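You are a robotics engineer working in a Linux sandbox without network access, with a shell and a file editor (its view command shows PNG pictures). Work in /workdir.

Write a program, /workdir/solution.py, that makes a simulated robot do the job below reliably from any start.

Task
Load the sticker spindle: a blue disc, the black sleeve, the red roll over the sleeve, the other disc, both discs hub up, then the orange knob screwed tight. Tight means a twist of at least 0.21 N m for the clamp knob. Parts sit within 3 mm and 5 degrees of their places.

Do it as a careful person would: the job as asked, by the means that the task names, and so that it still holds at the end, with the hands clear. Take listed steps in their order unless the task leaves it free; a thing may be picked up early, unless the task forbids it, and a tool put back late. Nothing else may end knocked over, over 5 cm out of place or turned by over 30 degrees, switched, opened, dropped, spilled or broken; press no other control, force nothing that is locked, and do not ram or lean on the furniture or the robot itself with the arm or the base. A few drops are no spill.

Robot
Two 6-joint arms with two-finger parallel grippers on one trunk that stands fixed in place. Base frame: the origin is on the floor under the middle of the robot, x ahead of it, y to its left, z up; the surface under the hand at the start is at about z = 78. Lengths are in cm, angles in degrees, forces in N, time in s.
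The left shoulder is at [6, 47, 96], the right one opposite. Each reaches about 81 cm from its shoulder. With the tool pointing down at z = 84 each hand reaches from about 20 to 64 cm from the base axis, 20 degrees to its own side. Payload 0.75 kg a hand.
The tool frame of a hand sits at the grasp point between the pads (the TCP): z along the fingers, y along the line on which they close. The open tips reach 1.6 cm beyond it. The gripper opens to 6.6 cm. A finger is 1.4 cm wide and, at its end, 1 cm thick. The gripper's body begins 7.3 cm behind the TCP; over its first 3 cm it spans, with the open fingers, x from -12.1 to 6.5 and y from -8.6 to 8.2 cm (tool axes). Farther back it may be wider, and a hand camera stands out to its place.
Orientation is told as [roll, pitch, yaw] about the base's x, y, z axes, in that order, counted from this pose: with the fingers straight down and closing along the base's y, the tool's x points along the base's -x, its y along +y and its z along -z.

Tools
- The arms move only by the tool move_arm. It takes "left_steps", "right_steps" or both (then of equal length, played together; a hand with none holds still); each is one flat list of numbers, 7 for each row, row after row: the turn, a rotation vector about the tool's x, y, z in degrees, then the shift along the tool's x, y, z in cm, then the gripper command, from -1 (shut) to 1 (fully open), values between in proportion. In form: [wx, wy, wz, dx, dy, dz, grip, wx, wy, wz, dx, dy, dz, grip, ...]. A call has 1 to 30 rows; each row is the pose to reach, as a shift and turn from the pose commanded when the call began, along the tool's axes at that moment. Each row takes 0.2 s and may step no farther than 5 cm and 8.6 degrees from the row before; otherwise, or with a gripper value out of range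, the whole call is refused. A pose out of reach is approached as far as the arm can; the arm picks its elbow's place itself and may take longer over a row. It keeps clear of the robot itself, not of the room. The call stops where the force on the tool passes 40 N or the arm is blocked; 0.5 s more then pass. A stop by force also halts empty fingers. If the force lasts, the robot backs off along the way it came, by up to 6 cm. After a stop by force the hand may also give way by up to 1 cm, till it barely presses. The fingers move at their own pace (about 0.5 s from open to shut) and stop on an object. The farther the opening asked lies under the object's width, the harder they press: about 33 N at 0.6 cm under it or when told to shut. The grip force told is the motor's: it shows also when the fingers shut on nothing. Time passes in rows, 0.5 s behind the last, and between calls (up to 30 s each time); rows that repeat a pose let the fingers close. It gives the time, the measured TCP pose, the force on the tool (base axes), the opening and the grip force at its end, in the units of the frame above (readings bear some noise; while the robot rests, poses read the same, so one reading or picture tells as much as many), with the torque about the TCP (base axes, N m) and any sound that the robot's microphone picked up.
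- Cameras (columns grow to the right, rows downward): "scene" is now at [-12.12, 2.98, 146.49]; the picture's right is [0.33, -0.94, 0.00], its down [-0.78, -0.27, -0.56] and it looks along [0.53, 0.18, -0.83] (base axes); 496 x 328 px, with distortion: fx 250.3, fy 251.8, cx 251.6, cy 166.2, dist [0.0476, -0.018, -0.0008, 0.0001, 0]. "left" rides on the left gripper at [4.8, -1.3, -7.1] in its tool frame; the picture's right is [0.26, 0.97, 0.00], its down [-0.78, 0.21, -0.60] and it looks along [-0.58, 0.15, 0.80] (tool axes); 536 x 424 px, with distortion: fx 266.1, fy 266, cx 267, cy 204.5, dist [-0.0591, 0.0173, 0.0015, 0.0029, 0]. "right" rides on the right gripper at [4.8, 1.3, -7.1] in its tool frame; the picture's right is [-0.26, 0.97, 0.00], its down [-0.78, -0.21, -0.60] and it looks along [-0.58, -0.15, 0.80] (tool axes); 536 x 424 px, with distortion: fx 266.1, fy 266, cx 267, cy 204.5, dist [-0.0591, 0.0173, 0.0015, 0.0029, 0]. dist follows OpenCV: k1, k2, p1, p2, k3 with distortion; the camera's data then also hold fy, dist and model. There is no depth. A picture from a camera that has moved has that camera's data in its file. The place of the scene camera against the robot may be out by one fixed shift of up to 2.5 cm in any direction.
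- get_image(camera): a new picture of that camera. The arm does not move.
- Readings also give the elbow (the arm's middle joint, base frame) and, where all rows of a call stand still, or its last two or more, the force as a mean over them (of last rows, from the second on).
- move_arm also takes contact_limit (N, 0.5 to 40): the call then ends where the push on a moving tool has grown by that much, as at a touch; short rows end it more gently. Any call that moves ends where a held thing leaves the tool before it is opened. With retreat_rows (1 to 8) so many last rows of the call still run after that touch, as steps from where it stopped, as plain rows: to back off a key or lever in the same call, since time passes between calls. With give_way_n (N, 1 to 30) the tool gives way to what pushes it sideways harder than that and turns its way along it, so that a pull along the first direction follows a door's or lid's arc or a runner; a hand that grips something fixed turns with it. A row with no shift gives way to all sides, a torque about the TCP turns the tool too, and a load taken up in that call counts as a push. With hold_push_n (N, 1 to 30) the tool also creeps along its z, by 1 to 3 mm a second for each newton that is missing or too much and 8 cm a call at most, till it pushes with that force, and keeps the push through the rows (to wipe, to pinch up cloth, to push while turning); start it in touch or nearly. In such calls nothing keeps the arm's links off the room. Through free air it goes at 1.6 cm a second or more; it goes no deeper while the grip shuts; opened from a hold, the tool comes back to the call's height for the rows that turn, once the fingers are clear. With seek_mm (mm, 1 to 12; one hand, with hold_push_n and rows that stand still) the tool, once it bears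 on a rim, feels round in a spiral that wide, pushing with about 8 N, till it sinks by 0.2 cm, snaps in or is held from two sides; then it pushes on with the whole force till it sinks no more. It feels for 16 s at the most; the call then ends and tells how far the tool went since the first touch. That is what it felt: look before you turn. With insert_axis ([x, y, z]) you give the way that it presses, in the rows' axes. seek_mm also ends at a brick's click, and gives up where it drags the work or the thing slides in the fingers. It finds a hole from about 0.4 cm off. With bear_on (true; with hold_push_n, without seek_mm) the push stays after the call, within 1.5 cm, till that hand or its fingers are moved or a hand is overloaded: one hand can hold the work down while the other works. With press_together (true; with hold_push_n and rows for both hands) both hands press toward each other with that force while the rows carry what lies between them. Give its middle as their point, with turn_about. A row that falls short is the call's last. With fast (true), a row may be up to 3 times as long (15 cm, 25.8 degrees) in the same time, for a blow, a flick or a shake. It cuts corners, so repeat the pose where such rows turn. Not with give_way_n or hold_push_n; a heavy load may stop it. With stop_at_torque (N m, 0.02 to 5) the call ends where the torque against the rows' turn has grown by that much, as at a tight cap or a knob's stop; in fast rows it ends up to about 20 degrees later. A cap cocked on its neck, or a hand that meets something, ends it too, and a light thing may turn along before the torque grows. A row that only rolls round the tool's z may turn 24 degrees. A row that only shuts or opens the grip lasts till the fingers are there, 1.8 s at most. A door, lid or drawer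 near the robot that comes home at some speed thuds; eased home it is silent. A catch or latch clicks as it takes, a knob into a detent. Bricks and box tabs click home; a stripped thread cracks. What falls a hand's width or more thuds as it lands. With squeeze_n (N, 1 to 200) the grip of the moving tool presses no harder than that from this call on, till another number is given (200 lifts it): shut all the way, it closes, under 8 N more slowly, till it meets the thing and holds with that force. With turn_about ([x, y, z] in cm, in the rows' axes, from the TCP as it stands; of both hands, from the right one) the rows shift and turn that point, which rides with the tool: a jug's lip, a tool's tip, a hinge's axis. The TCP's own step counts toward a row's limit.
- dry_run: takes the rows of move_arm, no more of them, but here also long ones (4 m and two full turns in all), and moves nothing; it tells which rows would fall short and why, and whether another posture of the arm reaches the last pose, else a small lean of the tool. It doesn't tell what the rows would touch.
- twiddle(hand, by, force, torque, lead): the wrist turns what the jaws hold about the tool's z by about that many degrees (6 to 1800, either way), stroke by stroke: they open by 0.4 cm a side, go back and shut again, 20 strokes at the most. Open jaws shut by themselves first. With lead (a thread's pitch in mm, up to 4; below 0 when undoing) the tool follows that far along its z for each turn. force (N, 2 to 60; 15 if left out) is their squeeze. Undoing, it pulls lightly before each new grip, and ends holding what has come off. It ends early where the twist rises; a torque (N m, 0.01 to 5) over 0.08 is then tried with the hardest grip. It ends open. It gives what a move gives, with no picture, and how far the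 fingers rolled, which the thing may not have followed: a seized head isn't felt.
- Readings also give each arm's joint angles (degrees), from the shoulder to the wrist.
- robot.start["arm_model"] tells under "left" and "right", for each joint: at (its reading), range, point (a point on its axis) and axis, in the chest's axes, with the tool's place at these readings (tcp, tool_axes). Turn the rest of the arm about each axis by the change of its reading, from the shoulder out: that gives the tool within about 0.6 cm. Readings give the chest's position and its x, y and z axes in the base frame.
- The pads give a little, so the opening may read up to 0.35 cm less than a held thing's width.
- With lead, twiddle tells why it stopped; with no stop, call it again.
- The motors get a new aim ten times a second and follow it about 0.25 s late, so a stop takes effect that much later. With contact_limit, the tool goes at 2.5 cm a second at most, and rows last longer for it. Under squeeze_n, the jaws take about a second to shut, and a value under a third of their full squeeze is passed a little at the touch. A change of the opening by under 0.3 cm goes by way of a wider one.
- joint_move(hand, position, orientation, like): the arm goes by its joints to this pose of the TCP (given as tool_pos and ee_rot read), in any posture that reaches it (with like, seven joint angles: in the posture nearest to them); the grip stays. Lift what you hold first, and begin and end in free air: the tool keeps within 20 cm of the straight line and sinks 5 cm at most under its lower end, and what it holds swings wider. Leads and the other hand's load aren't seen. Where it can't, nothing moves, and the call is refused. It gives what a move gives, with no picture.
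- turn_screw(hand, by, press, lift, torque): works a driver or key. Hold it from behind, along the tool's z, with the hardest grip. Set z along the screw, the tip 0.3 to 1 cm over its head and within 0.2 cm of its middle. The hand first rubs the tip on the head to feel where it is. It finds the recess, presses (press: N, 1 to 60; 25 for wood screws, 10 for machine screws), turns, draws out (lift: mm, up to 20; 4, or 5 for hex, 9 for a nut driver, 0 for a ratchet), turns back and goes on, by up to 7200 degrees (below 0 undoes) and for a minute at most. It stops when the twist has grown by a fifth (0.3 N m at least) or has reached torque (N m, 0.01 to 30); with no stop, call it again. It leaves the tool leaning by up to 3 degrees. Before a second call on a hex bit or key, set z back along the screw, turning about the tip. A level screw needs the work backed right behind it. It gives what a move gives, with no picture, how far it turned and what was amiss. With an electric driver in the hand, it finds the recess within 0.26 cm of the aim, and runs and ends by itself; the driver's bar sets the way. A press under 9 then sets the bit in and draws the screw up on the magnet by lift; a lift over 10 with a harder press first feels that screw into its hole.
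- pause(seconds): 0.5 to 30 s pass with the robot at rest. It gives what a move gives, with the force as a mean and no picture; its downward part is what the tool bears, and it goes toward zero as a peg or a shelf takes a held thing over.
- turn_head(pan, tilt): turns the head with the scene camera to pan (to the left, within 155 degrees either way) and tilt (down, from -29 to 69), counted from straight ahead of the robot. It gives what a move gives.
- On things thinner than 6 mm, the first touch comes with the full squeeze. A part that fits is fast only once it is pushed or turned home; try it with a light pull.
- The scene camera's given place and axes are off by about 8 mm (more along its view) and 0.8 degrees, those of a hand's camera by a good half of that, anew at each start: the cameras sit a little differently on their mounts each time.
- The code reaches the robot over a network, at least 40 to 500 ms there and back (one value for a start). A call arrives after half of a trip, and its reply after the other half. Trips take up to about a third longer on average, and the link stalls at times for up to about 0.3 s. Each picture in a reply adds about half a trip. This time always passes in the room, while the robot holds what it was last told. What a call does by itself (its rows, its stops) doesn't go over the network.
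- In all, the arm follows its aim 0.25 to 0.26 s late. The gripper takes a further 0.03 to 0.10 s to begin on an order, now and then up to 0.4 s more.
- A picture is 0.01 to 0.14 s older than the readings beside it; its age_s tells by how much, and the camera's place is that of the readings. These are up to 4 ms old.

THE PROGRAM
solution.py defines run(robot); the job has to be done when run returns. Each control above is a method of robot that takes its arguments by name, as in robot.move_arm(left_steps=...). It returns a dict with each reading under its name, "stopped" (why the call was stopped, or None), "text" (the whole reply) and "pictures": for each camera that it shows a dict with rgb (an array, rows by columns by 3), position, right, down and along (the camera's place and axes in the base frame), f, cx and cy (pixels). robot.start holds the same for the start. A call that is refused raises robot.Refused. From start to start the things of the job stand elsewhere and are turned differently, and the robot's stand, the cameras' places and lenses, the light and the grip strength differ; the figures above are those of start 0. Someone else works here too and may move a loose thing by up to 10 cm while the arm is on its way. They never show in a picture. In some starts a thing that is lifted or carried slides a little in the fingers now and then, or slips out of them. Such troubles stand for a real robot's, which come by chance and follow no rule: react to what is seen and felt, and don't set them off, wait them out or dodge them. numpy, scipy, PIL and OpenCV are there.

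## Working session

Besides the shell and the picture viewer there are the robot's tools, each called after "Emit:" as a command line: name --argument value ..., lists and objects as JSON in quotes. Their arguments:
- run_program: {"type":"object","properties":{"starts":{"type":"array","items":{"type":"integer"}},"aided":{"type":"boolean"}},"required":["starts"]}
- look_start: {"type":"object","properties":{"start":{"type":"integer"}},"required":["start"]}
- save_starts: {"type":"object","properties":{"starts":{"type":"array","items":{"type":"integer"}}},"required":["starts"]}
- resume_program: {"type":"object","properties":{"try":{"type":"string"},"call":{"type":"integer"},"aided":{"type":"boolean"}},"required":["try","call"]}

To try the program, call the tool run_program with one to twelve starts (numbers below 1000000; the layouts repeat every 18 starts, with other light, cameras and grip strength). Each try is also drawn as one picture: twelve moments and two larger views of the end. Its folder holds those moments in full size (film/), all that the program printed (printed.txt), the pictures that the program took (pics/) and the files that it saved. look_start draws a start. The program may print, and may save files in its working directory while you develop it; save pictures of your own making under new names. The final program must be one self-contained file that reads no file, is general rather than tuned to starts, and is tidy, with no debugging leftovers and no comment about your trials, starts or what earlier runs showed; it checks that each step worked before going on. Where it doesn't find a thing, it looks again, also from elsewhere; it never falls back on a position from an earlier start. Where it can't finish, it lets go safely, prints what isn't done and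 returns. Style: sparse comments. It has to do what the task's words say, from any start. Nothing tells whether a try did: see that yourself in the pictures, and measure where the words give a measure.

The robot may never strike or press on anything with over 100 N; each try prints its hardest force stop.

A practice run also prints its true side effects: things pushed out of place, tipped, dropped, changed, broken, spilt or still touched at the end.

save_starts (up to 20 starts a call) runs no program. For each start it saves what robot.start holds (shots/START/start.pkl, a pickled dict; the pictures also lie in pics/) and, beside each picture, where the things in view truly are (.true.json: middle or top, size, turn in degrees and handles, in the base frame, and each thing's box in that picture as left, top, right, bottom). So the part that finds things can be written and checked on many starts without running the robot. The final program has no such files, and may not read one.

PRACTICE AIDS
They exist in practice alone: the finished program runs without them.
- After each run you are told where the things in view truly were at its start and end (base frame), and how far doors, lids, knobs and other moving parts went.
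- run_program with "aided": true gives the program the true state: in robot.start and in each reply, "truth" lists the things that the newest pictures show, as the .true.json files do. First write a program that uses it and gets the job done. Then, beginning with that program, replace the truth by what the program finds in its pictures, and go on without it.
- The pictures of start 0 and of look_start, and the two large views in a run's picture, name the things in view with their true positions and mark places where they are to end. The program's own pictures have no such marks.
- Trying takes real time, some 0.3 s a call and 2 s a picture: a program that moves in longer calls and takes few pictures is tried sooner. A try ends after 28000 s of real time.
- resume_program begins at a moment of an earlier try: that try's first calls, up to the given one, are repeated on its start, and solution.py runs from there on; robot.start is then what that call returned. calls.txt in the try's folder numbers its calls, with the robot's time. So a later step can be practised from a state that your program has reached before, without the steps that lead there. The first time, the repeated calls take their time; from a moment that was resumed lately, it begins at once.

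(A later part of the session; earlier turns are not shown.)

```bash
cd /workdir; sed -n 300,368p src/f_job.py; cat src/a_geom.py src/b_vision.py
```

```text
TIGHT = .33


class Job(Bench):
    tight = False

    def leg(self, part, start, goal, rise, around):
        """The cheapest way to take a part from a pose to a point: (cost, arm, lean, yaw, end yaw)."""
        kind, cloud, toppled = part.kind, self.obstacles(part), start[1][2, 2] < .6
        best, opening = (np.inf,), approach_opening(kind)
        for lean in RIGHTING_LEANS[:2 if kind == 'disc' else None] if toppled else LEANS:
            hold = planned_hold(kind, lean)
            least = 5 * np.sin(set_down_tilt(kind, lean)) ** 2 if toppled else 8 * lean ** 2
            for arm in self.arms:
                if least < best[0]:
                    cost, yaw = best_yaw(arm, partial(gripping, kind, *start, lean), opening, 4., cloud, self.table)
                    if least + cost < best[0]:
                        more, end = best_yaw(arm, partial(placing, kind, hold, goal), opening, rise, around, self.table)
                        best = min(best, (least + cost + more, arm, lean, yaw, end), key=lambda way: way[0])
        return best

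    def last_leg(self, part, start, seat):
        around = self.obstacles(part, self.spindle, *self.stack)
        return self.leg(part, start, self.axis_point(seat), TIP + 1 - seat, around)

    def route(self, part, seat):
        """The first leg toward the spindle, and the spot on the table where it ends if it gets no farther."""
        start, via = (part.foot, part.axes), None
        best = (np.inf,) if part.toppled else self.last_leg(part, start, seat)
        if best[0] > 4:
            cloud, least = self.obstacles(part), best[0] - 2
            for spot in self.free_spots(part, np.array([32., 0, self.table]))[:60:4]:
                first = self.leg(part, start, spot, 4., cloud)
                cost = first[0] + (self.last_leg(part, (spot, np.eye(3)), seat)[0] if first[0] < least else 0)
                if cost < least:
                    best, via, least = first, spot, cost
        if best[0] == np.inf:
            part.seen = False
            raise Trouble(f'there is no room to take the {part.kind}')
        trace('route', part.kind, '%.2f' % best[0], best[1].hand, np.array(best[2:]) / DEG, via)
        return best[1:], via

    def approach(self, arm, part, lean, yaw):
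        """Brings the open fingers round a part and gives its pose between them; None if it is elsewhere."""
        kind, planned, axis = part.kind, part.middle, part.axes[:, 2]
        p, R = gripping(kind, part.foot, part.axes, lean, yaw)
        point, way = planned_hold(kind, lean)[0], UP if part.toppled else axis
        above = ((part.foot - p) @ way - lowest(kind, -axis if part.toppled else -UP) + 2) * way

        def in_place():
            return norm(part.middle - planned) < 1 and part.axes[:, 2] @ axis > .98

        self.travel(arm, p + above + UP, R)
        arm.opening = approach_opening(kind)
        self.look(arm, part)
        if not in_place() or clearance(p, R, arm.opening, self.obstacles(part), self.table - .2) < .1:
            return None
        if arm.line(part.foot - R @ point + above + UP, R, pace=1.) or part not in self.look(arm, part):
            part.seen = False
            return None
        if not in_place():
            return None
        foot, R = part.latest, align(axis, part.axes[:, 2]) @ R
        p = foot - R @ point
        arm.settle(p + above, R, point, .25, 2)
        if not arm.ease(p + .3 * way, R):
            raise Trouble(f'the fingers met something above the {kind}')
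        arm.settle(p, R, point, .13, 3)
        p, R = arm.pose()
"""Loads the sticker spindle: disc, sleeve, roll, disc, knob.

The arms read their own pose only roughly, so every hand picture also refines a model of each
arm's joint offsets and camera mount. Lengths are in cm, angles in radians unless stated.
"""
from functools import partial

import cv2
import numpy as np
from scipy.ndimage import map_coordinates
from scipy.spatial.transform import Rotation

HANDS = ('left', 'right')
JOINTS = [0, 1, 3, 4, 5, 6]
UP = np.array([0., 0., 1.])
DOWNWARD = np.diag([-1., 1., -1.])
TABLE = 78.
DEG = np.pi / 180


class Trouble(Exception):
    """A step did not work, and may be tried again."""


class Missing(Exception):
    """A thing is nowhere to be found."""


def turn(vector):
    return cv2.Rodrigues(np.asarray(vector, float))[0]


def turn_vector(matrix):
    return Rotation.from_matrix(matrix).as_rotvec()


def skew(v):
    return np.array([[0, -v[2], v[1]], [v[2], 0, -v[0]], [-v[1], v[0], 0.]])


def unit(v):
    return v / np.linalg.norm(v, axis=-1, keepdims=True)


def norm(v):
    return float(np.linalg.norm(v))


def ramp(x, zero, one):
    return np.clip((x - zero) / (one - zero), 0, 1)


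def align(a, b):
    """The least turn that takes direction a to direction b."""
    axis = np.cross(a, b)
    if norm(axis) < 1e-9:
        return np.eye(3) if a @ b > 0 else np.diag([1., -1., -1.])
    return turn(unit(axis) * np.arctan2(norm(axis), a @ b))


def tool_axes(yaw, lean=0.):
    """Fingers down and closing level; a positive lean points them toward the yaw's heading."""
    return turn([0, 0, yaw]) @ turn([0, -lean, 0]) @ DOWNWARD


def tool_reading(reply, hand):
    axes = Rotation.from_euler('xyz', reply[hand + '_ee_rot'], degrees=True).as_matrix() @ DOWNWARD
    return np.array(reply[hand + '_tool_pos'], float), axes


class Chain:
    """Kinematics of one arm."""

    def __init__(self, start, hand):
        model = start['arm_model'][hand]
        origin, chest = np.array(start['chest position']), np.array(start['chest axes']).T
        self.zero = np.array(model['at'])[JOINTS] * DEG
        self.limits = np.array(model['range'])[JOINTS] * DEG
        self.points = np.array(model['point'])[JOINTS] @ chest.T + origin
        self.axes = unit(np.array(model['axis'])[JOINTS] @ chest.T)
        self.tcp = chest @ model['tcp'] + origin
        self.tool = turn(turn_vector(chest @ np.array(model['tool_axes']).T))
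        self.shoulder, self.roll_sign = self.points[1], np.sign(self.axes[5] @ self.tool[:, 2])
        self.hand_length = norm(self.points[4] - self.tcp)
        self.span = norm(self.points[2] - self.shoulder) + norm(self.points[4] - self.points[2])

    def forward(self, q):
        R, t, points, axes = np.eye(3), np.zeros(3), [], []
        for axis, point, angle in zip(self.axes, self.points, q - self.zero):
            points.append(R @ point + t)
            axes.append(R @ axis)
            step = turn(axis * angle)
            t, R = t + R @ (point - step @ point), R @ step
        p, axes = R @ self.tcp + t, np.array(axes)
        return p, R @ self.tool, np.vstack([np.cross(axes, p - np.array(points)).T, axes.T])

    def inverse(self, p, R, q):
        for _ in range(40):
            p_now, R_now, J = self.forward(q)
            error = np.r_[p - p_now, turn_vector(R @ R_now.T)]
            if np.abs(error).max() < 1e-5:
                break
            step = np.linalg.solve(J.T @ J + 1e-7 * np.eye(6), J.T @ error)
            q = q + step * min(1, .3 / np.abs(step).max())
        return q

    def slack(self, p, R):
        """How much farther the wrist could get from the shoulder."""
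        return self.span - 1.1 - norm(p - self.hand_length * R[:, 2] - self.shoulder)

    def within_reach(self, p, R):
        inward = unit((self.shoulder - p) * [1, 1, 0])
        for _ in range(200):
            if self.slack(p, R) >= 0:
                break
            p = p + .2 * inward
        return p

    def heading(self, p):
        return np.arctan2(p[1] - self.shoulder[1], p[0] - self.shoulder[0])


# ---------------------------------------------------------------- pictures

WOOD = np.array([130., 88., 20.])
BLUE, COOL, ORANGE, RED, LIGHT, DARK, CREAM, BRASS, DULL = range(9)
MIXES = np.float32([(-1, 0, 1), (-.15, 0, 1), (1, -1.4, 0), (.7, -1.1, 0), (.33, .34, .33), (-.5, -.4, -.1),
                    (0, .5, .5), (-.6, 1, 0)])
COLOURS = {'disc': 'blue', 'sleeve': 'black', 'roll': 'red or cream', 'knob': 'orange or brass'}

# solid: cylinders as (radius, bottom, top)
# edges: (style, radius, height, 1 at an upper end or -1 at a lower, the contrast that drops across it)
SHAPES = {
    'disc': dict(solid=[(4., 0, .4), (1.2, 0, 1.8)],
                 edges=[('rim', 4.01, .4, 1, BLUE), ('rim', 4., .08, -1, BLUE), ('crease', 1.2, 1.82, 1, LIGHT),
                        ('hole', .545, 1.8, 1, DARK), ('hole', .545, 0, -1, DARK)]),
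    'sleeve': dict(solid=[(1.2, 0, 4.4)],
                   edges=[('rim', 1.195, 4.4, 1, DULL), ('rim', 1.195, 0, -1, DULL), ('side', 1.19, (.2, 4.2), 0, DULL),
                          ('hole', .545, 4.4, 1, DARK), ('hole', .545, 0, -1, DARK)]),
    'roll': dict(solid=[(2.8, 0, 5.6)],
                 edges=[('face', 2.8, 5.6, 1, CREAM), ('face', 2.8, 0, -1, CREAM), ('wall', 2.8, (.6, 5.), 0, RED),
                        ('band', 2.8, 5.17, 1, RED), ('band', 2.8, .43, -1, RED),
                        ('mark', 1.46, 5.6, 1, DARK), ('mark', 1.46, 0, -1, DARK)]),
    'knob': dict(solid=[(1.32, .6, 1.8), (.78, 0, 1.8)], ribs=.05,
                 edges=[('rim', 1.3, 1.8, 1, ORANGE), ('rim', 1.33, .57, -1, ORANGE),
                        ('side', 1.36, (.8, 1.65), 0, ORANGE), ('mark', .457, 1.8, 1, BRASS),
                        ('mark', .77, 0, -1, BRASS), ('brim', .77, 0, -1, COOL)]),
    'spindle': dict(solid=[(4.4, 0, .85), (.5, 0, 10.75)],
                    edges=[('rim', 4.4, .85, 1, COOL), ('rim', 4.4, 0, -1, COOL), ('crease', 1.79, 1.35, 1, LIGHT)]),
}


def radius(kind):
    return SHAPES[kind]['solid'][0][0]


def height(kind):
    return SHAPES[kind]['solid'][-1][2]


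def lowest(kind, axis):
    """How far above its foot the lowest point of a thing lies when its axis points this way."""
    return min(z * axis[2] - r * norm(axis[:2]) for r, *ends in SHAPES[kind]['solid'] for z in ends)


def finger_corners(gap, side):
    corners = np.array([(1.05, -.06, 1.7), (-.15, -.06, 1.7), (1.05, .35, 1.7), (-.15, .35, 1.7),
                        (-2.5, .55, -5), (2.15, .55, -4), (2.25, 2.75, -4), (-2.5, 2.75, -5)])
    return (corners + [0, gap / 2, 0]) * [1, side, 1]


def block_corners(gap, side):
    return np.array([(x, side * (gap / 2 + y), z) for x in (-2.5, 2.4) for y in (-.1, 4.) for z in (-4.1, -6.)])


class View:
    """One picture, its colours scaled so that the table's wood always looks the same."""

    def __init__(self, picture):
        self.p = np.array(picture['position'], float)
        self.R = turn(turn_vector(np.array([picture['right'], picture['down'], picture['along']], float).T))
        self.focal = np.array([picture['f'], picture.get('fy', picture['f'])])
        self.centre = np.array([picture['cx'], picture['cy']])
        self.dist = picture.get('dist', [0] * 5)
        self.raw = np.asarray(picture['rgb'], np.float32)[..., :3]
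        self.size = np.array(self.raw.shape[1::-1])
        self.blind = np.zeros(self.raw.shape[:2], np.uint8)
        self.maps = {}
        r, g, b = self.raw[::3, ::3].reshape(-1, 3).T
        wood = (r > 1.15 * g) & (r < 2. * g) & (b < .5 * g) & (g > 18)
        gain = WOOD[:2] / [np.median(r[wood]), np.median(g[wood])] if wood.sum() > 300 else np.ones(2)
        self.rgb = self.raw * np.float32([gain[0], gain[1], gain[1]])
        vivid = np.ptp(self.rgb, axis=2) + .6 * np.maximum(self.rgb.min(2) - 55, 0)
        self.contrasts = np.dstack([self.rgb @ MIXES.T, -vivid])

    def pixels(self, X):
        """Pixels of points given in the camera's own axes."""
        z = np.maximum(X[..., 2], .05)
        x, y = np.clip(X[..., 0] / z, -2.5, 2.5), np.clip(X[..., 1] / z, -2.5, 2.5)
        k1, k2, p1, p2, k3 = self.dist
        r2 = np.minimum(x * x + y * y, 2.2)
        scale = 1 + r2 * (k1 + r2 * (k2 + r2 * k3))
        return np.stack([x * scale + 2 * p1 * x * y + p2 * (r2 + 2 * x * x),
                         y * scale + 2 * p2 * x * y + p1 * (r2 + 2 * y * y)], -1) * self.focal + self.centre

    def project(self, X):
        return self.pixels((X - self.p) @ self.R)

    def cells(self, uv):
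        ij = np.clip(np.rint(uv).astype(int), 0, self.size - 1)
        return ij[..., 1], ij[..., 0]

    def shows(self, uv):
        return ((uv > 3) & (uv < self.size - 4)).all(-1) & (self.blind[self.cells(uv)] == 0)

    def mask(self, points):
        hull = cv2.convexHull(np.rint(self.project(points)).astype(np.int32))
        cv2.fillConvexPoly(self.blind, hull, 1)

    def colour(self, name):
        """How much each pixel looks like the named colour, from 0 to 1."""
        if not self.maps:
            r, g, b = cv2.GaussianBlur(self.rgb, (0, 0), .7).transpose(2, 0, 1) + 6
            warm, cool, hue = r / g, b / g, (g - b) / np.maximum(r - b, 1)
            neutral = ramp(cool, .5, .75) * ramp(b / r, 1.65, 1.35) * ramp(warm, 1.45, 1.25)
            self.maps = dict(
                wood=ramp(r - b, 28, 45) * ramp(b / r, .78, .68) * ramp(hue, .36, .46) * ramp(hue, .88, .78),
                plain=ramp(np.abs(r - b) / g, .35, .2) * ramp(g, 55, 65),
                blue=ramp(b / r, 1.35, 1.8) * ramp(b, 45, 80),
                orange=ramp(warm + .9 * np.clip(cool - .4, 0, .35), 1.58, 1.85) * ramp(r, 110, 165) * ramp(g, 50, 75),
                brass=ramp(warm, 1.32, 1.2) * ramp(cool, .36, .46) * ramp(cool, .85, .75) * ramp(g, 50, 70),
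                red=ramp(warm, 1.7, 2.3) * ramp(cool, .55, .8),
                cream=ramp(g, 115, 150) * ramp(cool, .5, .65) * ramp(cool, 1.15, 1.) * ramp(warm, 1.4, 1.25),
                grey=neutral * ramp(g, 135, 105) * ramp(g, 22, 38),
                black=ramp(g, 125, 95) * ramp(cool, .45, .72) * ramp(warm, 1.55, 1.3) * ramp(b / r, 1.7, 1.4))
        return np.maximum.reduce([self.maps[part] for part in name.split(' or ')])

    def share(self, colour, points):
        """The share of a colour among the points that show, and the share of the points that show."""
        uv = self.project(points)
        shown = self.shows(uv)
        return (self.colour(colour)[self.cells(uv)] * shown).sum(-1) / np.maximum(shown.sum(-1), 1), shown.mean(-1)


def ring(r, z, count):
    a = np.arange(count) * 2 * np.pi / count
    return np.c_[r * np.cos(a), r * np.sin(a), np.full(count, z)]


def surface(kind):
    return np.vstack([ring(r, z, int(8 + 7 * r)) for r, _, top in SHAPES[kind]['solid'] for z in np.arange(top, 0, -1.)])


def patches(kind, toward, fallen):
    """Where a thing has which colour, and where that colour has to end.

    toward: the level direction to the camera for each candidate place."""
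    across = np.cross(UP, toward)

    def wall(r, angles, heights):
        return np.stack([r * np.cos(a) * toward + r * np.sin(a) * across + z * UP
                         for a in angles for z in heights], 1)

    if fallen:
        r, middle = radius(kind), min(radius(kind), height(kind))
        return ([(COLOURS[kind], ring(.65 * r, middle, 12))],
                [(COLOURS[kind], ring(np.hypot(r, height(kind) / 2) + .9, middle, 16))])
    if kind == 'disc':
        return [('blue', np.vstack([ring(2.4, .4, 8), ring(3.4, .4, 16)]))], [('blue', ring(4.7, .2, 16))]
    if kind == 'spindle':
        return ([('grey', np.vstack([ring(2.4, .8, 8), ring(3.7, .8, 16)]))],
                [('grey', ring(5.3, .4, 18)), ('black', ring(5.3, .4, 18))])
    if kind == 'knob':
        return [('orange', ring(.85, 1.7, 10))], [('orange', ring(2.2, 1.2, 12)), ('red', ring(2.2, 1.2, 12))]
    if kind == 'roll':
        return [('cream', ring(2.1, 5.6, 14))], [('cream', ring(3.6, 5.6, 14)), ('cream', ring(.6, 5.6, 4))]
    body = np.concatenate([wall(.8, (-1.2, 0, 1.2), (.3, 1.6, 3., 4.4)), wall(.7, (2.4, 3.9), (4.4,))], 1)
    around = [wall(1.9, (a,), (.5, 2.2, 4.)) for a in (-1.57, 1.57)]
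    around += [wall(2., (-.6, 0, .6), (0,)), wall(2., (2.5, 3.14, 3.8), (4.4,))]
    return [('black', body)], [('black', points) for points in around]


def likeness(view, kind, places, fallen):
    """For each place, how well the picture fits a thing of that kind there."""
    inner, outer = patches(kind, unit((view.p - places) * [1, 1, 0] + 1e-6), fallen)
    score, lenience = np.ones(len(places)), .4 if len(outer) > 2 else 0
    for groups, wanted in ((inner, True), (outer, False)):
        for colour, offsets in groups:
            share, shown = view.share(colour, places[:, None] + offsets)
            fitting = (share if wanted else 1 - share) * ramp(shown, .2, .6)
            score *= fitting if wanted else lenience + (1 - lenience) * fitting
    if kind in ('sleeve', 'spindle'):
        score *= ramp(view.share('wood', places[:, None] + ring(radius(kind) + 1.6 + fallen, 0, 20))[0], .1, .5)
    return score


def on_table(view, spot):
    """Whether the head camera sees the table's wood round a spot, short of the equipment at the back."""
    return spot[0] < 66 and view.share('wood', spot + ring(7, 0, 24))[0] > .3


def candidates(view, kind, middle, reach, least=.3, fallen=False):
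    """The best places for a thing within reach of a point, as (score, place), best first."""
    pitch = .25 if radius(kind) < 2 else .4
    line = np.arange(-reach, reach + pitch, pitch)
    places = middle + np.stack(np.broadcast_arrays(line[:, None], line, 0.), -1).reshape(-1, 3)
    colour, offsets = patches(kind, np.array([[1., 0, 0]]), fallen)[0][0]
    probe = offsets.reshape(-1, 3)[::4] * ([0, 0, 1] if kind == 'sleeve' else 1)
    places = places[view.colour(colour)[view.cells(view.project(places[:, None] + probe))].mean(1) > .2]
    places = places[np.linalg.norm(places - middle, axis=1) <= reach]
    if not len(places):
        return []
    score, found = likeness(view, kind, places, fallen), []
    while len(found) < 8 and score.max() > least:
        best = score.argmax()
        apart = np.linalg.norm(places - places[best], axis=1)
        top = (apart < 1.) & (score > .93 * score[best])
        found.append((score[best], places[top].mean(0)))
        score[apart < 1.7 * radius(kind)] = 0
    return found
```

```bash
cd /workdir; cat src/c_fit.py src/d_arm.py
```

```text
# ---------------------------------------------------------------- fitting outlines

PIVOT = {'disc': .6, 'sleeve': 2.8, 'roll': 5.6, 'knob': 1.6, 'spindle': .8}


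def hidden(points, eye, foot, axes, kind):
    """Which points a thing hides from the eye."""
    start, ray = (points - foot) @ axes, (eye - points) @ axes
    rise = np.where(np.abs(ray[:, 2]) < 1e-6, 1e-6, ray[:, 2])
    out = np.zeros(len(points), bool)
    for r, bottom, top in SHAPES[kind]['solid']:
        t0, t1 = np.sort(np.clip((np.array([[bottom + .02], [top - .02]]) - start[:, 2]) / rise, 0, 1), 0)
        t = np.clip(-(start[:, :2] * ray[:, :2]).sum(1) / ((ray[:, :2] ** 2).sum(1) + 1e-9), t0, t1)
        out |= (t1 > t0) & (np.linalg.norm(start[:, :2] + t[:, None] * ray[:, :2], axis=1) < r - .03)
    return out


def round_outline(kind, eye, threaded):
    """A thing's visible edges in its own axes: rows of point, outward, stride, contrast, roughness and inner."""
    facing, distance, rows = np.arctan2(eye[1], eye[0]), np.hypot(eye[0], eye[1]), []
    for style, r, z, end, contrast in SHAPES[kind]['edges']:
        half = np.arccos(min(r / max(distance, 1e-6), 1))
        if style in ('side', 'wall'):
            z, stride = np.linspace(*z, int(4 + 2 * (z[1] - z[0])), retstep=True)
            past_face = (np.clip(eye[2], 0, height(kind)) - z) * distance / norm(eye - height(kind) / 2 * UP)
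            z = z[(half > .3) & ((style == 'side') | (past_face ** 2 > .02 * r * norm(eye)))]
            a, z = np.repeat([-half, half], len(z)), np.tile(z, 2)
        else:
            a, stride = np.linspace(-np.pi, np.pi, 60 if r > 2 else 41 if r > 1 else 24, endpoint=False, retstep=True)
            front, back = (np.abs(a) < .9 * half) & (half > .2), np.abs(a) > half
            slope = np.full(len(a), np.arctan2((eye[2] - z) * end, distance))
            a = a[{'rim': np.where(slope > 0, back, front), 'face': back & (slope > 0), 'crease': front & (slope > 0),
                   'band': front, 'brim': (np.abs(a) < .6 * half) & (np.abs(slope) < .46),
                   'mark': slope > .46, 'hole': (slope > .46) & (not threaded)}[style]]
        radial = np.c_[np.cos(a + facing), np.sin(a + facing), 0 * a]
        out = radial * (style not in ('band', 'brim')) + end * UP * (style in ('rim', 'band', 'brim'))
        along = stride * (r * np.cross(UP, radial) if end else UP + 0 * radial)
        traits = contrast, SHAPES[kind].get('ribs', 0) * (r > 1), r < 1 and style != 'brim'
        rows.append(np.c_[r * radial + np.outer(z + 0 * a, UP), out, along, np.tile(traits, (len(a), 1))])
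    rows = np.vstack(rows)
    return rows[~hidden(rows[:, :3], eye, np.zeros(3), np.eye(3), kind)]


def finger_outline(gap):
    rows = []
    for side in (-1, 1):
        for a, b, out, s in (((.94, -.01, 1.6), (-.04, -.01, 1.6), (0, -1, .3), np.linspace(.2, .8, 6)),
                             ((-.04, -.01, 1.6), (-2.41, .65, -5), (-1, -1, 0), np.linspace(.04, .97, 24)),
                             ((.94, .185, 1.6), (2.07, 2.61, -4), (.5, 1, 1), np.linspace(.04, .75, 24))):
            a, b = np.array(a), np.array(b)
            for f in s:
                row = np.array([a + f * (b - a) + [0, gap / 2, 0], unit(np.array(out)), unit(b - a)])
                rows.append(np.r_[(row * [1, side, 1]).ravel(), DARK, 0, 0])
    return np.array(rows)


def placed(rows, origin, axes):
    """The points, outward directions and strides of an outline at a pose."""
    return origin + rows[:, :3] @ axes.T, rows[:, 3:6] @ axes.T, rows[:, 6:9] @ axes.T


def edge_frames(view, points, out, along):
    """Pixels, tangents and normals of edge points, and their worth, which is less where they crowd."""
    uv = view.project(points)
    stride = (view.project(points + .01 * along) - uv) * 100 + 1e-12
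    normal = unit(stride)[:, ::-1] * [1, -1]
    outward = ((view.project(points + .01 * out) - uv) * normal).sum(1)
    worth = np.minimum(np.linalg.norm(stride, axis=1) / 3, 1)
    return uv, unit(stride), normal * np.where(outward < 0, -1, 1)[:, None], worth


def sample(view, uv, contrast):
    return map_coordinates(view.contrasts, [uv[..., 1], uv[..., 0], contrast + 0 * uv[..., 0]], order=1, mode='nearest')


def edge_search(view, uv, tangent, normal, contrast, span):
    """Where the contrast drops most along each normal, and whether it drops at all."""
    s = np.arange(-span - 1, span + 1.01, .25)
    spots = uv + s[:, None, None] * normal + np.array([-1., 0, 1])[:, None, None, None] * tangent
    profile = sample(view, spots, contrast).mean(0).T
    drop, s = profile[:, :-8] - profile[:, 8:], s[4:-4]
    best = np.argmax(drop * np.exp(-.5 * (s / span) ** 2), 1)
    peak = drop[np.arange(len(uv)), best]
    weight = np.maximum(drop - .5 * peak[:, None], 0) * (np.abs(s - s[best][:, None]) < 2.6)
    offset = (weight * s).sum(1) / (weight.sum(1) + 1e-9)
    return offset, (peak > 4) & (best > 0) & (best < len(s) - 1)


class Fit:
    """A rigid outline laid on the edges of one picture; small motions are taken about its pivot."""

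    def __init__(self, view, outline, origin, axes, pivot, spread, spans, screens=(), masked=True):
        self.eye, self.eye_axes = view.p.copy(), view.R.copy()
        centre, self.axes = origin + pivot * axes[:, 2], axes
        prior, moved = np.diag(np.array(spread, float) ** -2), np.zeros(6)
        for span in spans:
            rows = outline((view.p - centre) @ self.axes + pivot * UP)
            local = rows[:, :3] - pivot * UP
            points, out, along = placed(rows, centre - pivot * self.axes[:, 2], self.axes)
            uv, tangent, normal, worth = edge_frames(view, points, out, along)
            shown = view.shows(uv) if masked else ((uv > 3) & (uv < view.size - 4)).all(1)
            for screen in screens:
                shown &= ~hidden(points, view.p, *screen)
            offset, clear = edge_search(view, uv, tangent, normal, rows[:, 9], span)
            target, used = uv + offset[:, None] * normal, shown & clear
            rough = rows[:, 10] * view.focal[0] / norm(centre - view.p)
            for _ in range(3):
                arms = local @ self.axes.T
                uv = view.project(centre + arms)
                slope = np.stack([((view.project(centre + arms + 1e-3 * e) - uv) * normal).sum(1) * 1e3
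                                  for e in np.eye(3)], 1)
                J = np.hstack([slope, np.cross(arms, slope)])
                miss = ((uv - target) * normal).sum(1)
                weight = used * worth / (1 + rough ** 2) / (1 + (miss / (span / 4 + 2 * rough)) ** 2)
                self.information, pull = J.T @ (J * weight[:, None]), J.T @ (miss * weight)
                trust = prior * (span / 2) ** 2
                step = -np.linalg.solve(self.information + trust, pull + trust @ moved)
                moved, centre, self.axes = moved + step, centre + step[:3], turn(step[3:]) @ self.axes
        self.pull = pull + self.information @ step
        self.centre, self.origin, self.axis = centre, centre - pivot * self.axes[:, 2], self.axes[:, 2]
        hits, inner = worth * used * (np.abs(miss) < 1.1 + rough), rows[:, 11]
        self.matched, self.cover = hits.sum(), worth @ shown / worth.sum()
        self.quality = self.matched / max(worth @ shown, 12)
        self.inner_quality = (hits @ inner + 2) / (worth * shown @ inner + 2)
        self.points, self.target, self.used = uv, target, used

    def shifted(self, rise):
        """The origin after a shift along the line of sight that changes its height by so much."""
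        ray = self.centre - self.eye
        return self.origin + ray * rise / ray[2]

    def as_measurement(self, depth_share, tilt):
        """The correction that the edges alone ask for, and a matrix that whitens errors."""
        covariance = np.linalg.inv(self.information + np.diag([1e-2] * 3 + [1.] * 3))
        shift = -covariance @ self.pull
        ray = self.centre - self.eye
        covariance[:3, :3] += np.eye(3) * (.012 + .001 * norm(ray)) ** 2 + np.outer(ray, ray) * depth_share ** 2
        covariance[3:, 3:] += np.eye(3) * tilt ** 2
        return shift, np.linalg.cholesky(np.linalg.inv(covariance)).T


def fit_thing(view, kind, foot, axes, spread, spans=(8, 5, 3, 3), screens=(), threaded=False):
    return Fit(view, lambda eye: round_outline(kind, eye, threaded), foot, axes, PIVOT[kind], spread, spans, screens)


def box(*sides):
    """A grid of points, each side given as (half length, step)."""
    lines = [np.arange(-half, half + 1e-6, step) for half, step in sides]
    return np.stack(np.meshgrid(*lines), -1).reshape(-1, 3)


def best_shift(view, rows, origin, axes, shifts, masked=True):
    """Where an outline lies best on the picture's edges, as (score, origin, axes)."""
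    points, out, along = placed(rows, origin, axes)
    _, _, normal, worth = edge_frames(view, points, out, along)
    uv = view.project(points + shifts[:, None])
    drop = sample(view, uv - 3 * normal, rows[:, 9]) - sample(view, uv + 3 * normal, rows[:, 9])
    score = (np.clip(drop, -10, 25) * (view.shows(uv) if masked else 1)) @ worth / worth.sum()
    return score.max(), origin + shifts[score.argmax()], axes


def search(view, kind, poses, shifts, spread, screens, threaded=False):
    """The best of the fits from the most promising poses and shifts."""
    ranked = sorted((best_shift(view, round_outline(kind, (view.p - foot) @ axes, threaded), foot, axes, shifts)
                     for foot, axes in poses), key=lambda start: -start[0])
    fits = [fit_thing(view, kind, *start[1:], spread, (7, 5, 4, 3, 3), screens, threaded) for start in ranked[:4]]
    return max(fits, key=lambda fit: fit.quality * fit.matched)


def colour_share(view, kind, fit, screens):
    """How much of a fitted outline's inside has the colour of that kind of part."""
    middle = height(kind) / 2 * UP
    points = fit.origin + (middle + .8 * (surface(kind) - middle)) @ fit.axes.T
    for screen in screens:
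        points = points[~hidden(points, view.p, *screen)]
    return view.share(COLOURS[kind], points)[0] if len(points) else 0.


def resting_poses(kind, spot):
    """The ways in which a fallen part may rest with its middle over a point."""
    ways = [(0, 0), (np.pi, 0)][:2 if kind in ('disc', 'knob') else 1]
    if kind == 'disc':
        ways += [(tilt * DEG, yaw * DEG) for tilt in (15, 35, 165, 145) for yaw in range(0, 360, 45)]
    else:
        ways += [(np.pi / 2, yaw * DEG) for yaw in range(0, 360 if kind == 'knob' else 180, 15)]
    frames = [turn([0, 0, yaw]) @ turn([0, tilt, 0]) for tilt, yaw in ways]
    return [(spot - A[:, 2] * [1, 1, 0] * height(kind) / 2 - lowest(kind, A[:, 2]) * UP, A) for A in frames]


def fit_fingers(view, p, R, gap):
    """The open fingers in a hand picture, whose camera may sit some millimetres off its given place."""
    rows = finger_outline(gap)
    _, origin, _ = best_shift(view, rows, p, R, box((.9, .06), (.9, .06), (.5, .5)) @ view.R.T, masked=False)
    return Fit(view, lambda eye: rows, origin, R, 0., [.3] * 3 + [.6 * DEG] * 3, (8, 5, 3, 3), masked=False)


# ---------------------------------------------------------------- calibration

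ARM_SPREAD = np.r_[[2.5 * DEG] * 6, [.6 * DEG] * 3, [.4] * 3, [.5 * DEG] * 3]
SAGGING = [1, 2, 4]


class Survey:
    """Least squares over all sightings: joint offsets, sag, camera mounts, places and heights."""

    def __init__(self):
        self.x, self.prior, self.spread = np.zeros(0), np.zeros(0), np.zeros(0)
        self.sightings = []

    def add(self, values, spread):
        first = len(self.x)
        self.x, self.prior = np.r_[self.x, values], np.r_[self.prior, values]
        self.spread = np.r_[self.spread, spread + np.zeros(len(values))]
        return np.arange(first, len(self.x))

    def errors(self, sighting, cameras):
        arm, q, fit, place, shift, whiten = sighting
        if id(q) not in cameras:
            cameras[id(q)] = arm.camera(q)
        p, R, twist, tool_p, tool_R = cameras[id(q)]
        frame, J = fit.eye_axes @ R.T, np.zeros((6, len(self.x)))
        if place is None:
            centre, axes, twist = tool_p, tool_R, twist * (np.arange(15) >= 9)
            lean = turn_vector(frame @ axes @ fit.axes.T)
        else:
            index, pivot = place
            centre, lean = self.x[index] + pivot * UP, np.cross(fit.axis, frame @ UP)
            J[:3, index] = frame
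        J[:3, arm.index] = frame @ (skew(centre - p) @ twist[3:] - twist[:3])
        J[3:, arm.index] = -frame @ twist[3:]
        error = np.r_[fit.eye + frame @ (centre - p) - fit.centre, lean] - shift
        return whiten @ error, whiten @ J

    def solve(self):
        for scale in (30., 10., 4., 3., 3.):
            H, cameras = np.diag(self.spread ** -2), {}
            pull = (self.x - self.prior) / self.spread ** 2
            for sighting in self.sightings:
                error, J = self.errors(sighting, cameras)
                weight = 1 / (1 + error @ error / scale ** 2)
                H, pull = H + weight * J.T @ J, pull + weight * J.T @ error
            self.x = self.x - np.linalg.solve(H, pull)
        self.covariance = np.linalg.inv(H)

    def surprise(self, sighting):
        """How many standard deviations a new sighting lies from what is known so far."""
        error, J = self.errors(sighting, {})
        covariance = np.diag(self.spread ** 2)
        known = len(self.covariance)
        covariance[:known, :known] = self.covariance
        return float(np.sqrt(error @ np.linalg.solve(np.eye(6) + J @ covariance @ J.T, error)))


# ---------------------------------------------------------------- arms

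FRICTION = np.array([.15, 1.05, .45, .2, .25, .2]) * DEG
OPEN = 6.6


class Arm:
    """One arm, commanded in calibrated coordinates. q always holds joint angles as they are read."""

    def __init__(self, robot, hand, survey):
        self.robot, self.hand, self.survey = robot, hand, survey
        self.chain = Chain(robot.start, hand)
        self.index = survey.add(np.zeros(15), ARM_SPREAD)
        self.read(robot.start)
        p, R = tool_reading(robot.start, hand)
        view = View(robot.start['pictures'][hand])
        self.mount = (view.p - p) @ R, R.T @ view.R
        self.aim, self.lead, self.opening = self.q.copy(), np.zeros(6), OPEN
        self.finger_fits = self.looks = 0

    def read(self, reply):
        guess = np.array(reply[self.hand + '_joint angles'])[JOINTS] * DEG
        self.q = self.chain.inverse(*tool_reading(reply, self.hand), guess)
        self.gap, self.reply = reply[self.hand + '_finger_gap'], reply
        return reply

    def offsets(self, q):
        """True minus read joint angles, and their derivative by this arm's nine joint unknowns."""
        slope = np.hstack([np.eye(6), np.zeros((6, 3))])
        slope[SAGGING, [6, 7, 8]] = self.chain.forward(q)[2][2, SAGGING] / 50
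        return slope @ self.survey.x[self.index[:9]], slope

    def pose(self, q=None):
        q = self.q if q is None else q
        return self.chain.forward(q + self.offsets(q)[0])[:2]

    def camera(self, q):
        offsets, slope = self.offsets(q)
        p, R, J = self.chain.forward(q + offsets)
        x = self.survey.x[self.index]
        lever, twist = R @ (self.mount[0] + x[9:12]), np.zeros((6, 15))
        twist[:, :9] = np.vstack([J[:3] - skew(lever) @ J[3:], J[3:]]) @ slope
        twist[:3, 9:12] = twist[3:, 12:] = R
        return p + lever, R @ turn(x[12:]) @ self.mount[1], twist, p, R

    def picture(self):
        view = View(self.robot.get_image(camera=self.hand)['pictures'][self.hand])
        R = view.R @ self.mount[1].T
        view.q = self.chain.inverse(view.p - R @ self.mount[0], R, self.q)
        self.place(view)
        return view

    def place(self, view):
        """Puts a picture's camera where the calibration has it, and masks the fingers."""
        view.p, view.R, _, p, R = self.camera(view.q)
        view.blind[:] = 0
        for side in (-1, 1):
            for corners in (finger_corners, block_corners):
                view.mask(p + corners(self.gap, side) @ R.T)

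    def joints(self, p, R, near=None):
        """The readings at which the tool truly has this pose."""
        near = self.q if near is None else near
        q = self.chain.inverse(p, R, near + self.offsets(near)[0])
        return q - self.offsets(q - self.offsets(q)[0])[0]

    def posture(self, p, R):
        """As joints, in the elbow-up posture with the wrist unwound."""
        heading, sign = self.chain.heading(p), np.sign(self.chain.axes[0, 2])
        waist = self.chain.zero[0] + sign * (heading - self.chain.heading(self.chain.points[4]))
        return self.joints(p, R, np.array([waist, -30 * DEG, 95 * DEG, 0, 70 * DEG, 0]))

    def margin(self, p, R):
        """How far the joints stay from their stops and from a straight wrist, which is singular."""
        q, (low, high) = self.posture(p, R), self.chain.limits.T
        return min(*(q - low), *(high - q), q[4] - 8 * DEG) if norm(self.pose(q)[0] - p) < .1 else 0.

    @property
    def loaded(self):
        return self.opening == 0 and self.gap > 1

    def grip_value(self):
        return float(np.clip(self.opening / OPEN * 2 - 1, -1, 1))

    def send(self, rows, aim, **options):
        reply = self.read(self.robot.move_arm(**{self.hand + '_steps': [float(v) for v in rows]}, **options))
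        self.aim = aim
        if reply['stopped'] or 'seek_mm' in options:
            self.aim, self.lead = self.q.copy(), np.zeros(6)
            trace('STOP', str(reply['stopped'])[:70], [l for l in reply['text'].split('\n') if not l.startswith(('left', 'right', 'chest', 'head', 'time', 'stopped'))])
        return reply['stopped']

    def follow(self, path, **options):
        """Plays a joint path. The aim leads each joint by its friction, in the way it is to move."""
        p0, R0, _ = self.chain.forward(self.aim)
        q, aim, lead, rows = self.q, self.q + np.clip(self.aim - self.q, -6 * DEG, 6 * DEG), self.lead, []
        for target in path:
            step = np.where(np.abs(target - q) > 2e-4, target - q, 0)
            new_lead = np.where(step != 0, np.sign(step) * FRICTION, lead)
            q, aim, lead = q + step, aim + step + new_lead - lead, new_lead
            p, R, _ = self.chain.forward(aim)
            rows += [*turn_vector(R0.T @ R) / DEG, *(p - p0) @ R0, self.grip_value()]
        stopped = self.send(rows, aim, **options)
        if not stopped:
            short = q - self.q
            self.lead = np.clip(lead + np.where(short * lead < 0, .4, 1) * short, -FRICTION, FRICTION)
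        return stopped

    def line(self, p, R, pace=1.5, **options):
        p0, R0 = self.pose()
        swing = turn_vector(R @ R0.T)
        count = int(np.clip(np.ceil(max(norm(p - p0) / pace, norm(swing) / (4 * DEG))), 1, 28))
        path = [self.q]
        for f in np.arange(1, count + 1) / count:
            path.append(self.joints(p0 + f * (p - p0), turn(f * swing) @ R0, path[-1]))
        return self.follow(path[1:] + path[-1:], **options)

    def ease(self, p, R):
        """A guarded line; False if it is blocked. The joints' friction alone can trip a low guard."""
        for limit in (15, 21, 28):
            if not self.line(p, R, .5, contact_limit=limit):
                return norm(self.pose()[0] - p) < 1.2
            if norm(self.pose()[0] - p) < .3:
                return True
        return False

    def swing(self, p, R):
        """Goes through free air by the joints; the shoulder lifts the hand where its way would sag."""
        goal = self.posture(p, R)
        floor = min(self.chain.forward(q)[0][2] for q in (self.q, goal)) - .5

        def between(f):
            q = self.q + f * (goal - self.q)
            p_now, _, J = self.chain.forward(q)
            q[1] += max(floor - p_now[2], 0) * J[2, 1] / max(J[2, 1] ** 2, 400)
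            return q

        for _ in range(4):
            poses = [self.chain.forward(between(f)) for f in np.linspace(0, 1, 9)]
            length = max(max(norm(a[0] - b[0]) / 2.8, norm(turn_vector(a[1].T @ b[1])) / (5.5 * DEG))
                         for a, b in zip(poses, poses[1:]))
            count = max(int(np.ceil(8 * length)), 1)
            path = [between(f) for f in np.arange(1, count + 1) / count][:28]
            if self.follow(path + path[-1:]):
                raise Trouble(f'the {self.hand} arm was stopped on its way')
            if count <= 28:
                break

    def settle(self, p, R, point=np.zeros(3), within=.08, tries=5):
        """Trims the pose till a point that rides with the tool is where it should be."""
        for _ in range(tries):
            p_now, R_now = self.pose()
            error = p_now + R_now @ point - p - R @ point
            if norm(error * [1, 1, .4]) < within and norm(turn_vector(R_now.T @ R)) < .7 * DEG:
                break
            self.line(p, R)

    def rest(self, **options):
        return self.send([0, 0, 0, 0, 0, 0, self.grip_value()] * 2, self.aim, **options)

    def grip(self, opening, **options):
        self.opening = opening
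        self.rest(**options)

    def roll(self, angle, pace, **options):
        """Turns the wrist alone, clockwise seen from above."""
        count = max(int(np.ceil(abs(angle) / pace)), 1)
        rows = [v for i in range(count) for v in (0, 0, angle / DEG * (i + 1) / count, 0, 0, 0, self.grip_value())]
        return self.send(rows, self.aim + np.eye(6)[5] * angle * self.chain.roll_sign, **options)

    def room_to_roll(self, direction):
        return (direction * self.chain.roll_sign * (self.chain.limits[5] - self.q[5])).max() - 15 * DEG

    def twist(self):
        """The torque against a clockwise turn of the wrist."""
        return -float(self.reply[self.hand + '_ft_torque'] @ tool_reading(self.reply, self.hand)[1][:, 2])

    def feel_down(self):
        """Feels round on a rim till the held part sinks."""
        down = self.pose()[1].T @ -UP
        return self.send([0, 0, 0, 0, 0, 0, self.grip_value()] * 3, self.aim, hold_push_n=7, seek_mm=4,
                         insert_axis=[float(v) for v in down])
```

```bash
cd /workdir; cat src/e_plan.py; cat dev/devtools.py; cat dev/x3.py; cat dev/ev.py; cat dev/sub.py
```

```text
# ---------------------------------------------------------------- the table and the things on it

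# heights above a part's foot: where the fingers pinch it, and how low their tips may go
GRIP_HEIGHTS = {'disc': (1.1, .55), 'sleeve': (2.4, 1.6), 'roll': (3.4, 2.6), 'knob': (1.05, .3)}
GRIP_WIDTH = {'disc': 2.4, 'sleeve': 2.4, 'roll': 5.6, 'knob': 2.75}
LEAN_RANGE = -33 * DEG, 47 * DEG
TIP = height('spindle')
TRAVEL = 15.
YAWS = np.arange(-180, 180, 15) * DEG
SCOOP_OPENING = 3.4


def approach_opening(kind):
    return min(GRIP_WIDTH[kind] + 2., OPEN)


def gripper_boxes(opening):
    """Boxes round the hand, as (low corner, high corner) in tool axes; the finger tips come last."""
    boxes = [((-2, -8.6, -14), (2, 8.6, -7.3)), ((3.5, -2.7, -14), (6.6, 2.7, -6.6)),
             ((-12.1, -3, -15), (-2, 3, -9.8)), ((-4, -4, -28), (4, 4, -14))]
    for x0, x1, thick, z0, z1 in ((-2.5, 2.4, 4., -7.3, -4.2), (-2.5, 2.4, 2.7, -4.2, -2), (-1.4, 1.7, 1.8, -2, 0),
                                  (-.7, 1.3, 1., 0, 1.6)):
        boxes += [((x0, opening / 2, z0), (x1, opening / 2 + thick, z1)),
                  ((x0, -opening / 2 - thick, z0), (x1, -opening / 2, z1))]
    return np.array(boxes)


def clearance(p, R, opening, cloud, table):
    """The room round the hand; negative where it would touch a thing or the table."""
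    boxes, tips = gripper_boxes(opening), np.vstack([finger_corners(opening, side) for side in (-1, 1)])
    if p[2] + min((boxes[:-2] * R[2]).min(1).sum(1).min() - .1, (tips @ R[2]).min() + .05) < table:
        return -1.
    near = (cloud[np.linalg.norm(cloud - p + 8 * R[:, 2], axis=1) < 17] - p) @ R
    outside = np.maximum(boxes[:, 0] - near[:, None], near[:, None] - boxes[:, 1])
    return float((np.linalg.norm(np.maximum(outside, 0), axis=2) + np.minimum(outside.max(2), 0)).min(initial=9.))


def planned_hold(kind, lean):
    """A part's foot and axes in the tool's axes when the fingers lean so much against its axis."""
    pinch, low = GRIP_HEIGHTS[kind]
    beyond = np.clip((pinch - low - .6 * abs(np.sin(lean))) / abs(np.cos(lean)), .2, .8)
    axes = tool_axes(0, lean).T
    return np.array([.25, 0, 1.6 - beyond]) - pinch * axes[:, 2], axes


def grip_depth(kind, hold):
    """How far down a held part the finger tips reach."""
    return height(kind) - (np.array([.45, 0, 1.6]) - hold[0]) @ hold[1][:, 2]


def set_down_tilt(kind, lean):
    """The tilt at which a part held with this lean is put down: standing if the table leaves the hand room."""
    ends = (0, np.pi, -np.pi) if kind in ('sleeve', 'roll') else (0,)
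    for rest in ends + (np.copysign(np.pi / 2, lean),):
        tilt = lean - np.clip(lean - rest, *LEAN_RANGE)
        if abs(tilt - rest) < 18 * DEG:
            break
    return tilt


def gripping(kind, foot, axes, lean, yaw):
    """The tool pose that takes a part."""
    R = axes @ tool_axes(yaw, lean)
    return foot - R @ planned_hold(kind, lean)[0], R


def placing(kind, hold, point, yaw):
    """The tool pose that rests a held part on a point."""
    axis = hold[1][:, 2]
    lean = np.arctan2(-axis[0], -axis[2])
    R = tool_axes(yaw, lean - set_down_tilt(kind, lean))
    wanted = R @ tool_axes(0, lean).T @ UP
    R = align(R @ axis, wanted) @ R
    return point - lowest(kind, wanted) * UP - R @ hold[0], R


def scooping(middle, yaw, side):
    """The tool pose with one finger under the rim of a disc that lies hub down, and the other over it."""
    R = tool_axes(yaw, 45 * DEG) @ turn([0, 0, side * np.pi / 2])
    tip = middle + turn([0, 0, yaw]) @ [-3.35, 0, -.2]
    return tip - R @ [.45, -np.sign(R[2, 1]) * SCOOP_OPENING / 2, 1.6], R


class Thing:
    """state: lost, loose (upright on the table), fallen (in any other pose), held or fitted."""

    def __init__(self, survey, kind, level):
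        self.survey, self.kind, self.level = survey, kind, level
        self.index, self.axes, self.state, self.seen = None, np.eye(3), 'lost', False
        self.latest = self.hold = None
        self.regrips = 0

    def put(self, foot):
        self.index, self.axes, self.state = np.r_[self.survey.add(foot[:2], 3.), self.level], np.eye(3), 'loose'

    def lay(self, foot, axis):
        level_axis = unit(np.cross(UP, axis) + 1e-9)
        self.index, self.state = self.survey.add(foot, 1.), 'fallen'
        self.axes = np.c_[np.cross(level_axis, axis), level_axis, axis]

    def lose(self):
        self.state, self.seen = 'lost', False

    @property
    def foot(self):
        return self.survey.x[self.index]

    @property
    def middle(self):
        return self.foot + self.axes[:, 2] * height(self.kind) / 2

    @property
    def toppled(self):
        return self.axes[2, 2] < .6

    @property
    def screen(self):
        return self.foot, self.axes, self.kind

    def cloud(self):
        return surface(self.kind) @ self.axes.T + self.foot


class TableMap:
    """Which centimetre squares were seen to be bare wood, and which to be covered by equipment."""

    def __init__(self):
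        self.grid = np.stack(np.meshgrid(np.arange(12., 80), np.arange(-70., 71), [0.], indexing='ij'), -1)[:, :, 0]
        self.wood, self.covered = np.zeros((2,) + self.grid.shape[:2])

    def add(self, view, level, things):
        points = (self.grid + level * UP).reshape(-1, 3)
        uv = view.project(points)
        shown = view.shows(uv) & (unit(view.p - points)[:, 2] > .4) & ((points - view.p) @ view.R[:, 2] > 5)
        for thing in things:
            shown &= ~hidden(points, view.p, *thing.screen)
            shown &= np.linalg.norm((points - thing.middle)[:, :2], axis=1) > radius(thing.kind) + 2
        cells = view.cells(uv)
        self.wood += (shown & (view.colour('wood')[cells] > .4)).reshape(self.wood.shape)
        self.covered += (shown & (view.colour('plain')[cells] > .4)).reshape(self.wood.shape)

    def cloud(self, level):
        """Whatever covers the wood is taken to rise steeply from its border."""
        covered = ((self.covered > 0) & (self.wood == 0)).astype(np.uint8)
        covered = cv2.morphologyEx(covered, cv2.MORPH_OPEN, np.ones((5, 5), np.uint8))
        depth = cv2.distanceTransform(covered, cv2.DIST_L2, 3)
        tops = self.grid + np.minimum(2.7 + .8 * depth, 10)[..., None] * UP
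        return np.vstack([tops[covered > 0], (self.grid + 1.5 * UP)[(covered > 0) & (depth < 1.5)]]) + level * UP

    def spots(self, margin):
        bare = cv2.morphologyEx((self.wood > self.covered).astype(np.uint8), cv2.MORPH_CLOSE, np.ones((3, 3), np.uint8))
        room = cv2.distanceTransform(np.pad(bare, 1), cv2.DIST_L2, 3)[1:-1, 1:-1]
        return self.grid[::2, ::2][room[::2, ::2] > margin]


def strain(arm, p, R, rise):
    """The cost of a tool pose, and of rise cm above it, in the wrist's twist and the arm's stretch."""
    twist = (np.arctan2(-R[1, 0], -R[0, 0]) - arm.chain.heading(p) + np.pi) % (2 * np.pi) - np.pi
    slack = min(arm.chain.slack(p, R), arm.chain.slack(p + rise * UP, R))
    return .3 * twist ** 2 + .5 * max(1.5 - slack, 0) if slack > 0 and R[2, 2] < -.5 else np.inf


def risk(arm, p, R, opening, cloud, table):
    """The cost of a tool pose in the room that it leaves round the hand and in the joints."""
    room = clearance(p, R, opening, cloud, table)
    if room < .3:
        return np.inf
    high = arm.chain.within_reach(np.r_[p[:2], table + TRAVEL + 3], R)
    margin = min(arm.margin(p, R), arm.margin(high, R)) / DEG
    return 2 * max(2 - room, 0) ** 2 + .4 * max(10 - margin, 0) if margin > 4 else np.inf


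def best_yaw(arm, pose, opening, rise, cloud, table):
    """The cheapest yaw for the tool pose that pose(yaw) gives, as (cost, yaw)."""
    best = np.inf, 0.
    for cost, yaw in sorted((strain(arm, *pose(yaw), rise), yaw) for yaw in YAWS):
        if cost < best[0]:
            best = min(best, (cost + risk(arm, *pose(yaw), opening, cloud, table), yaw))
    return best

import pickle, time, traceback
np.set_printoptions(precision=2, suppress=True, linewidth=200)
_D = dict(robot=None, fits=[], n=0, out=None)
def trace(*a, fit=None, view=None):
    r = _D['robot']
    print('[%d %.0f]' % (len(r.L) - 1, r.last['time_s']) if r else '', *a, file=_D['out'], flush=True)
    if fit is not None: _D['fits'].append((r.npic if r else 0, str(a[1]), fit.points.astype(np.float32), fit.target.astype(np.float32), fit.used))
class Log:
    def __init__(s, robot):
        s.r = robot; s.L = [('start', {}, robot.start)]; s.last = robot.start; s.Refused = robot.Refused; s.start = robot.start; s.npic = 0
    def __getattr__(s, n):
        f = getattr(s.r, n)
        def g(**k):
            o = f(**k); s.L.append((n, k, o))
            if 'left_tool_pos' in o: s.last = o
            for l in o.get('text', '').split('\n'):
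                if any(w in l for w in ('sound', 'heard', 'thud', 'crack', 'click', 'micro')): trace('SOUND', l)
            if n == 'get_image': s.npic = len(s.L) - 1
            return o
        return g
    def save(s):
        L = []
        for n, k, o in s.L:
            o = dict(o)
            if 'pictures' in o: o['pictures'] = {c: dict(p) for c, p in o['pictures'].items()}
            L.append((n, k, o))
        pickle.dump(L, open('log.pkl', 'wb')); pickle.dump(_D['fits'], open('fits.pkl', 'wb'))
_print = print
def print(*a, **k):
    if 'file' not in k: trace('PRINT', *a)
    _print(*a, **k)
_run = run
def run(robot):
    _D['out'] = open('trace.txt', 'w'); r = _D['robot'] = Log(robot)
    try: _run(r)
    except Exception: print(traceback.format_exc())
    finally: r.save()


# experiment: every part is let fall once
class Job(Job):
    def thread(self, arm, part, rest, yaw):
        rng = self.__dict__.setdefault('rng', np.random.default_rng(int(abs(self.robot.start['left_tool_pos'][0] * 1000))))
        done = self.__dict__.setdefault('dropped', set())
        if id(part) in done or part.kind not in KINDS:
            return super().thread(arm, part, rest, yaw)
        done.add(id(part))
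        mode = rng.choice(MODES)
        if mode == 'axis':
            self.carry(arm, part, self.spindle.foot, yaw)
            if rng.random() < .5: self.enter(arm, part, TIP, yaw); mode = 'entered'
        else:
            spot = part.foot + rng.uniform(0, .7) * (self.spindle.foot - part.foot)
            p, R = placing(part.kind, part.hold, spot + rng.uniform(5, 13) * UP, yaw)
            if mode == 'tilt':
                R = R @ turn([0, rng.choice([-1, 1]) * rng.uniform(20, 40) * DEG, 0])
            self.travel(arm, p, R)
            arm.line(arm.chain.within_reach(p, R), R)
        trace('DROP', part.kind, mode, self.held_foot(arm, part) - self.spindle.foot)
        arm.grip(approach_opening(part.kind))
        raise Trouble('dropped for the test')
KINDS = ('disc', 'sleeve', 'roll', 'knob'); MODES = ['way', 'way', 'tilt', 'axis']
import sys,glob,re,numpy as np
for d in sorted(glob.glob(f'/workdir/runs/{sys.argv[1]}*'),key=lambda s:int(s.split('start')[-1])):
    out=[]
    for l in open(d+'/trace.txt'):
        m=re.match(r'\[(\d+) (\d+)\] in hand (\w+) q (\S+) cover (\S+) \[(.*?)\] \[(.*?)\] \[(.*?)\] gap (\S+)',l)
        if m:
            v=np.array(m[7].split(),float); t=np.array(m[8].split(),float)
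            if np.linalg.norm(v)>.25 or float(m[4])<.7 or np.linalg.norm(t)>3.5: out.append(f'{m[1]}:{m[3]} q{m[4]} d={v.tolist()} t={t[1]} gap {m[9]}')
        elif re.search('DROP|AGAIN|PRINT|SOUND|felt|cinch',l) or 'route' in l and 'None' not in l: out.append(re.sub(r'\s+',' ',re.sub(r'^\[(\d+) \d+\]',r'\1:',l))[:100])
    seats=re.findall(r'seat \w+ \[.*? (\S+)\s*\]',open(d+'/trace.txt').read())
    print('==',d.split('/')[-1],'seats',*seats); print('   '+' | '.join(out))
def sub(p,*pairs):
    p='/workdir/src/'+p; s=open(p).read()
    for a,b in pairs:
        assert s.count(a)==1,(p,a,s.count(a))
        s=s.replace(a,b)
    open(p,'w').write(s)
```

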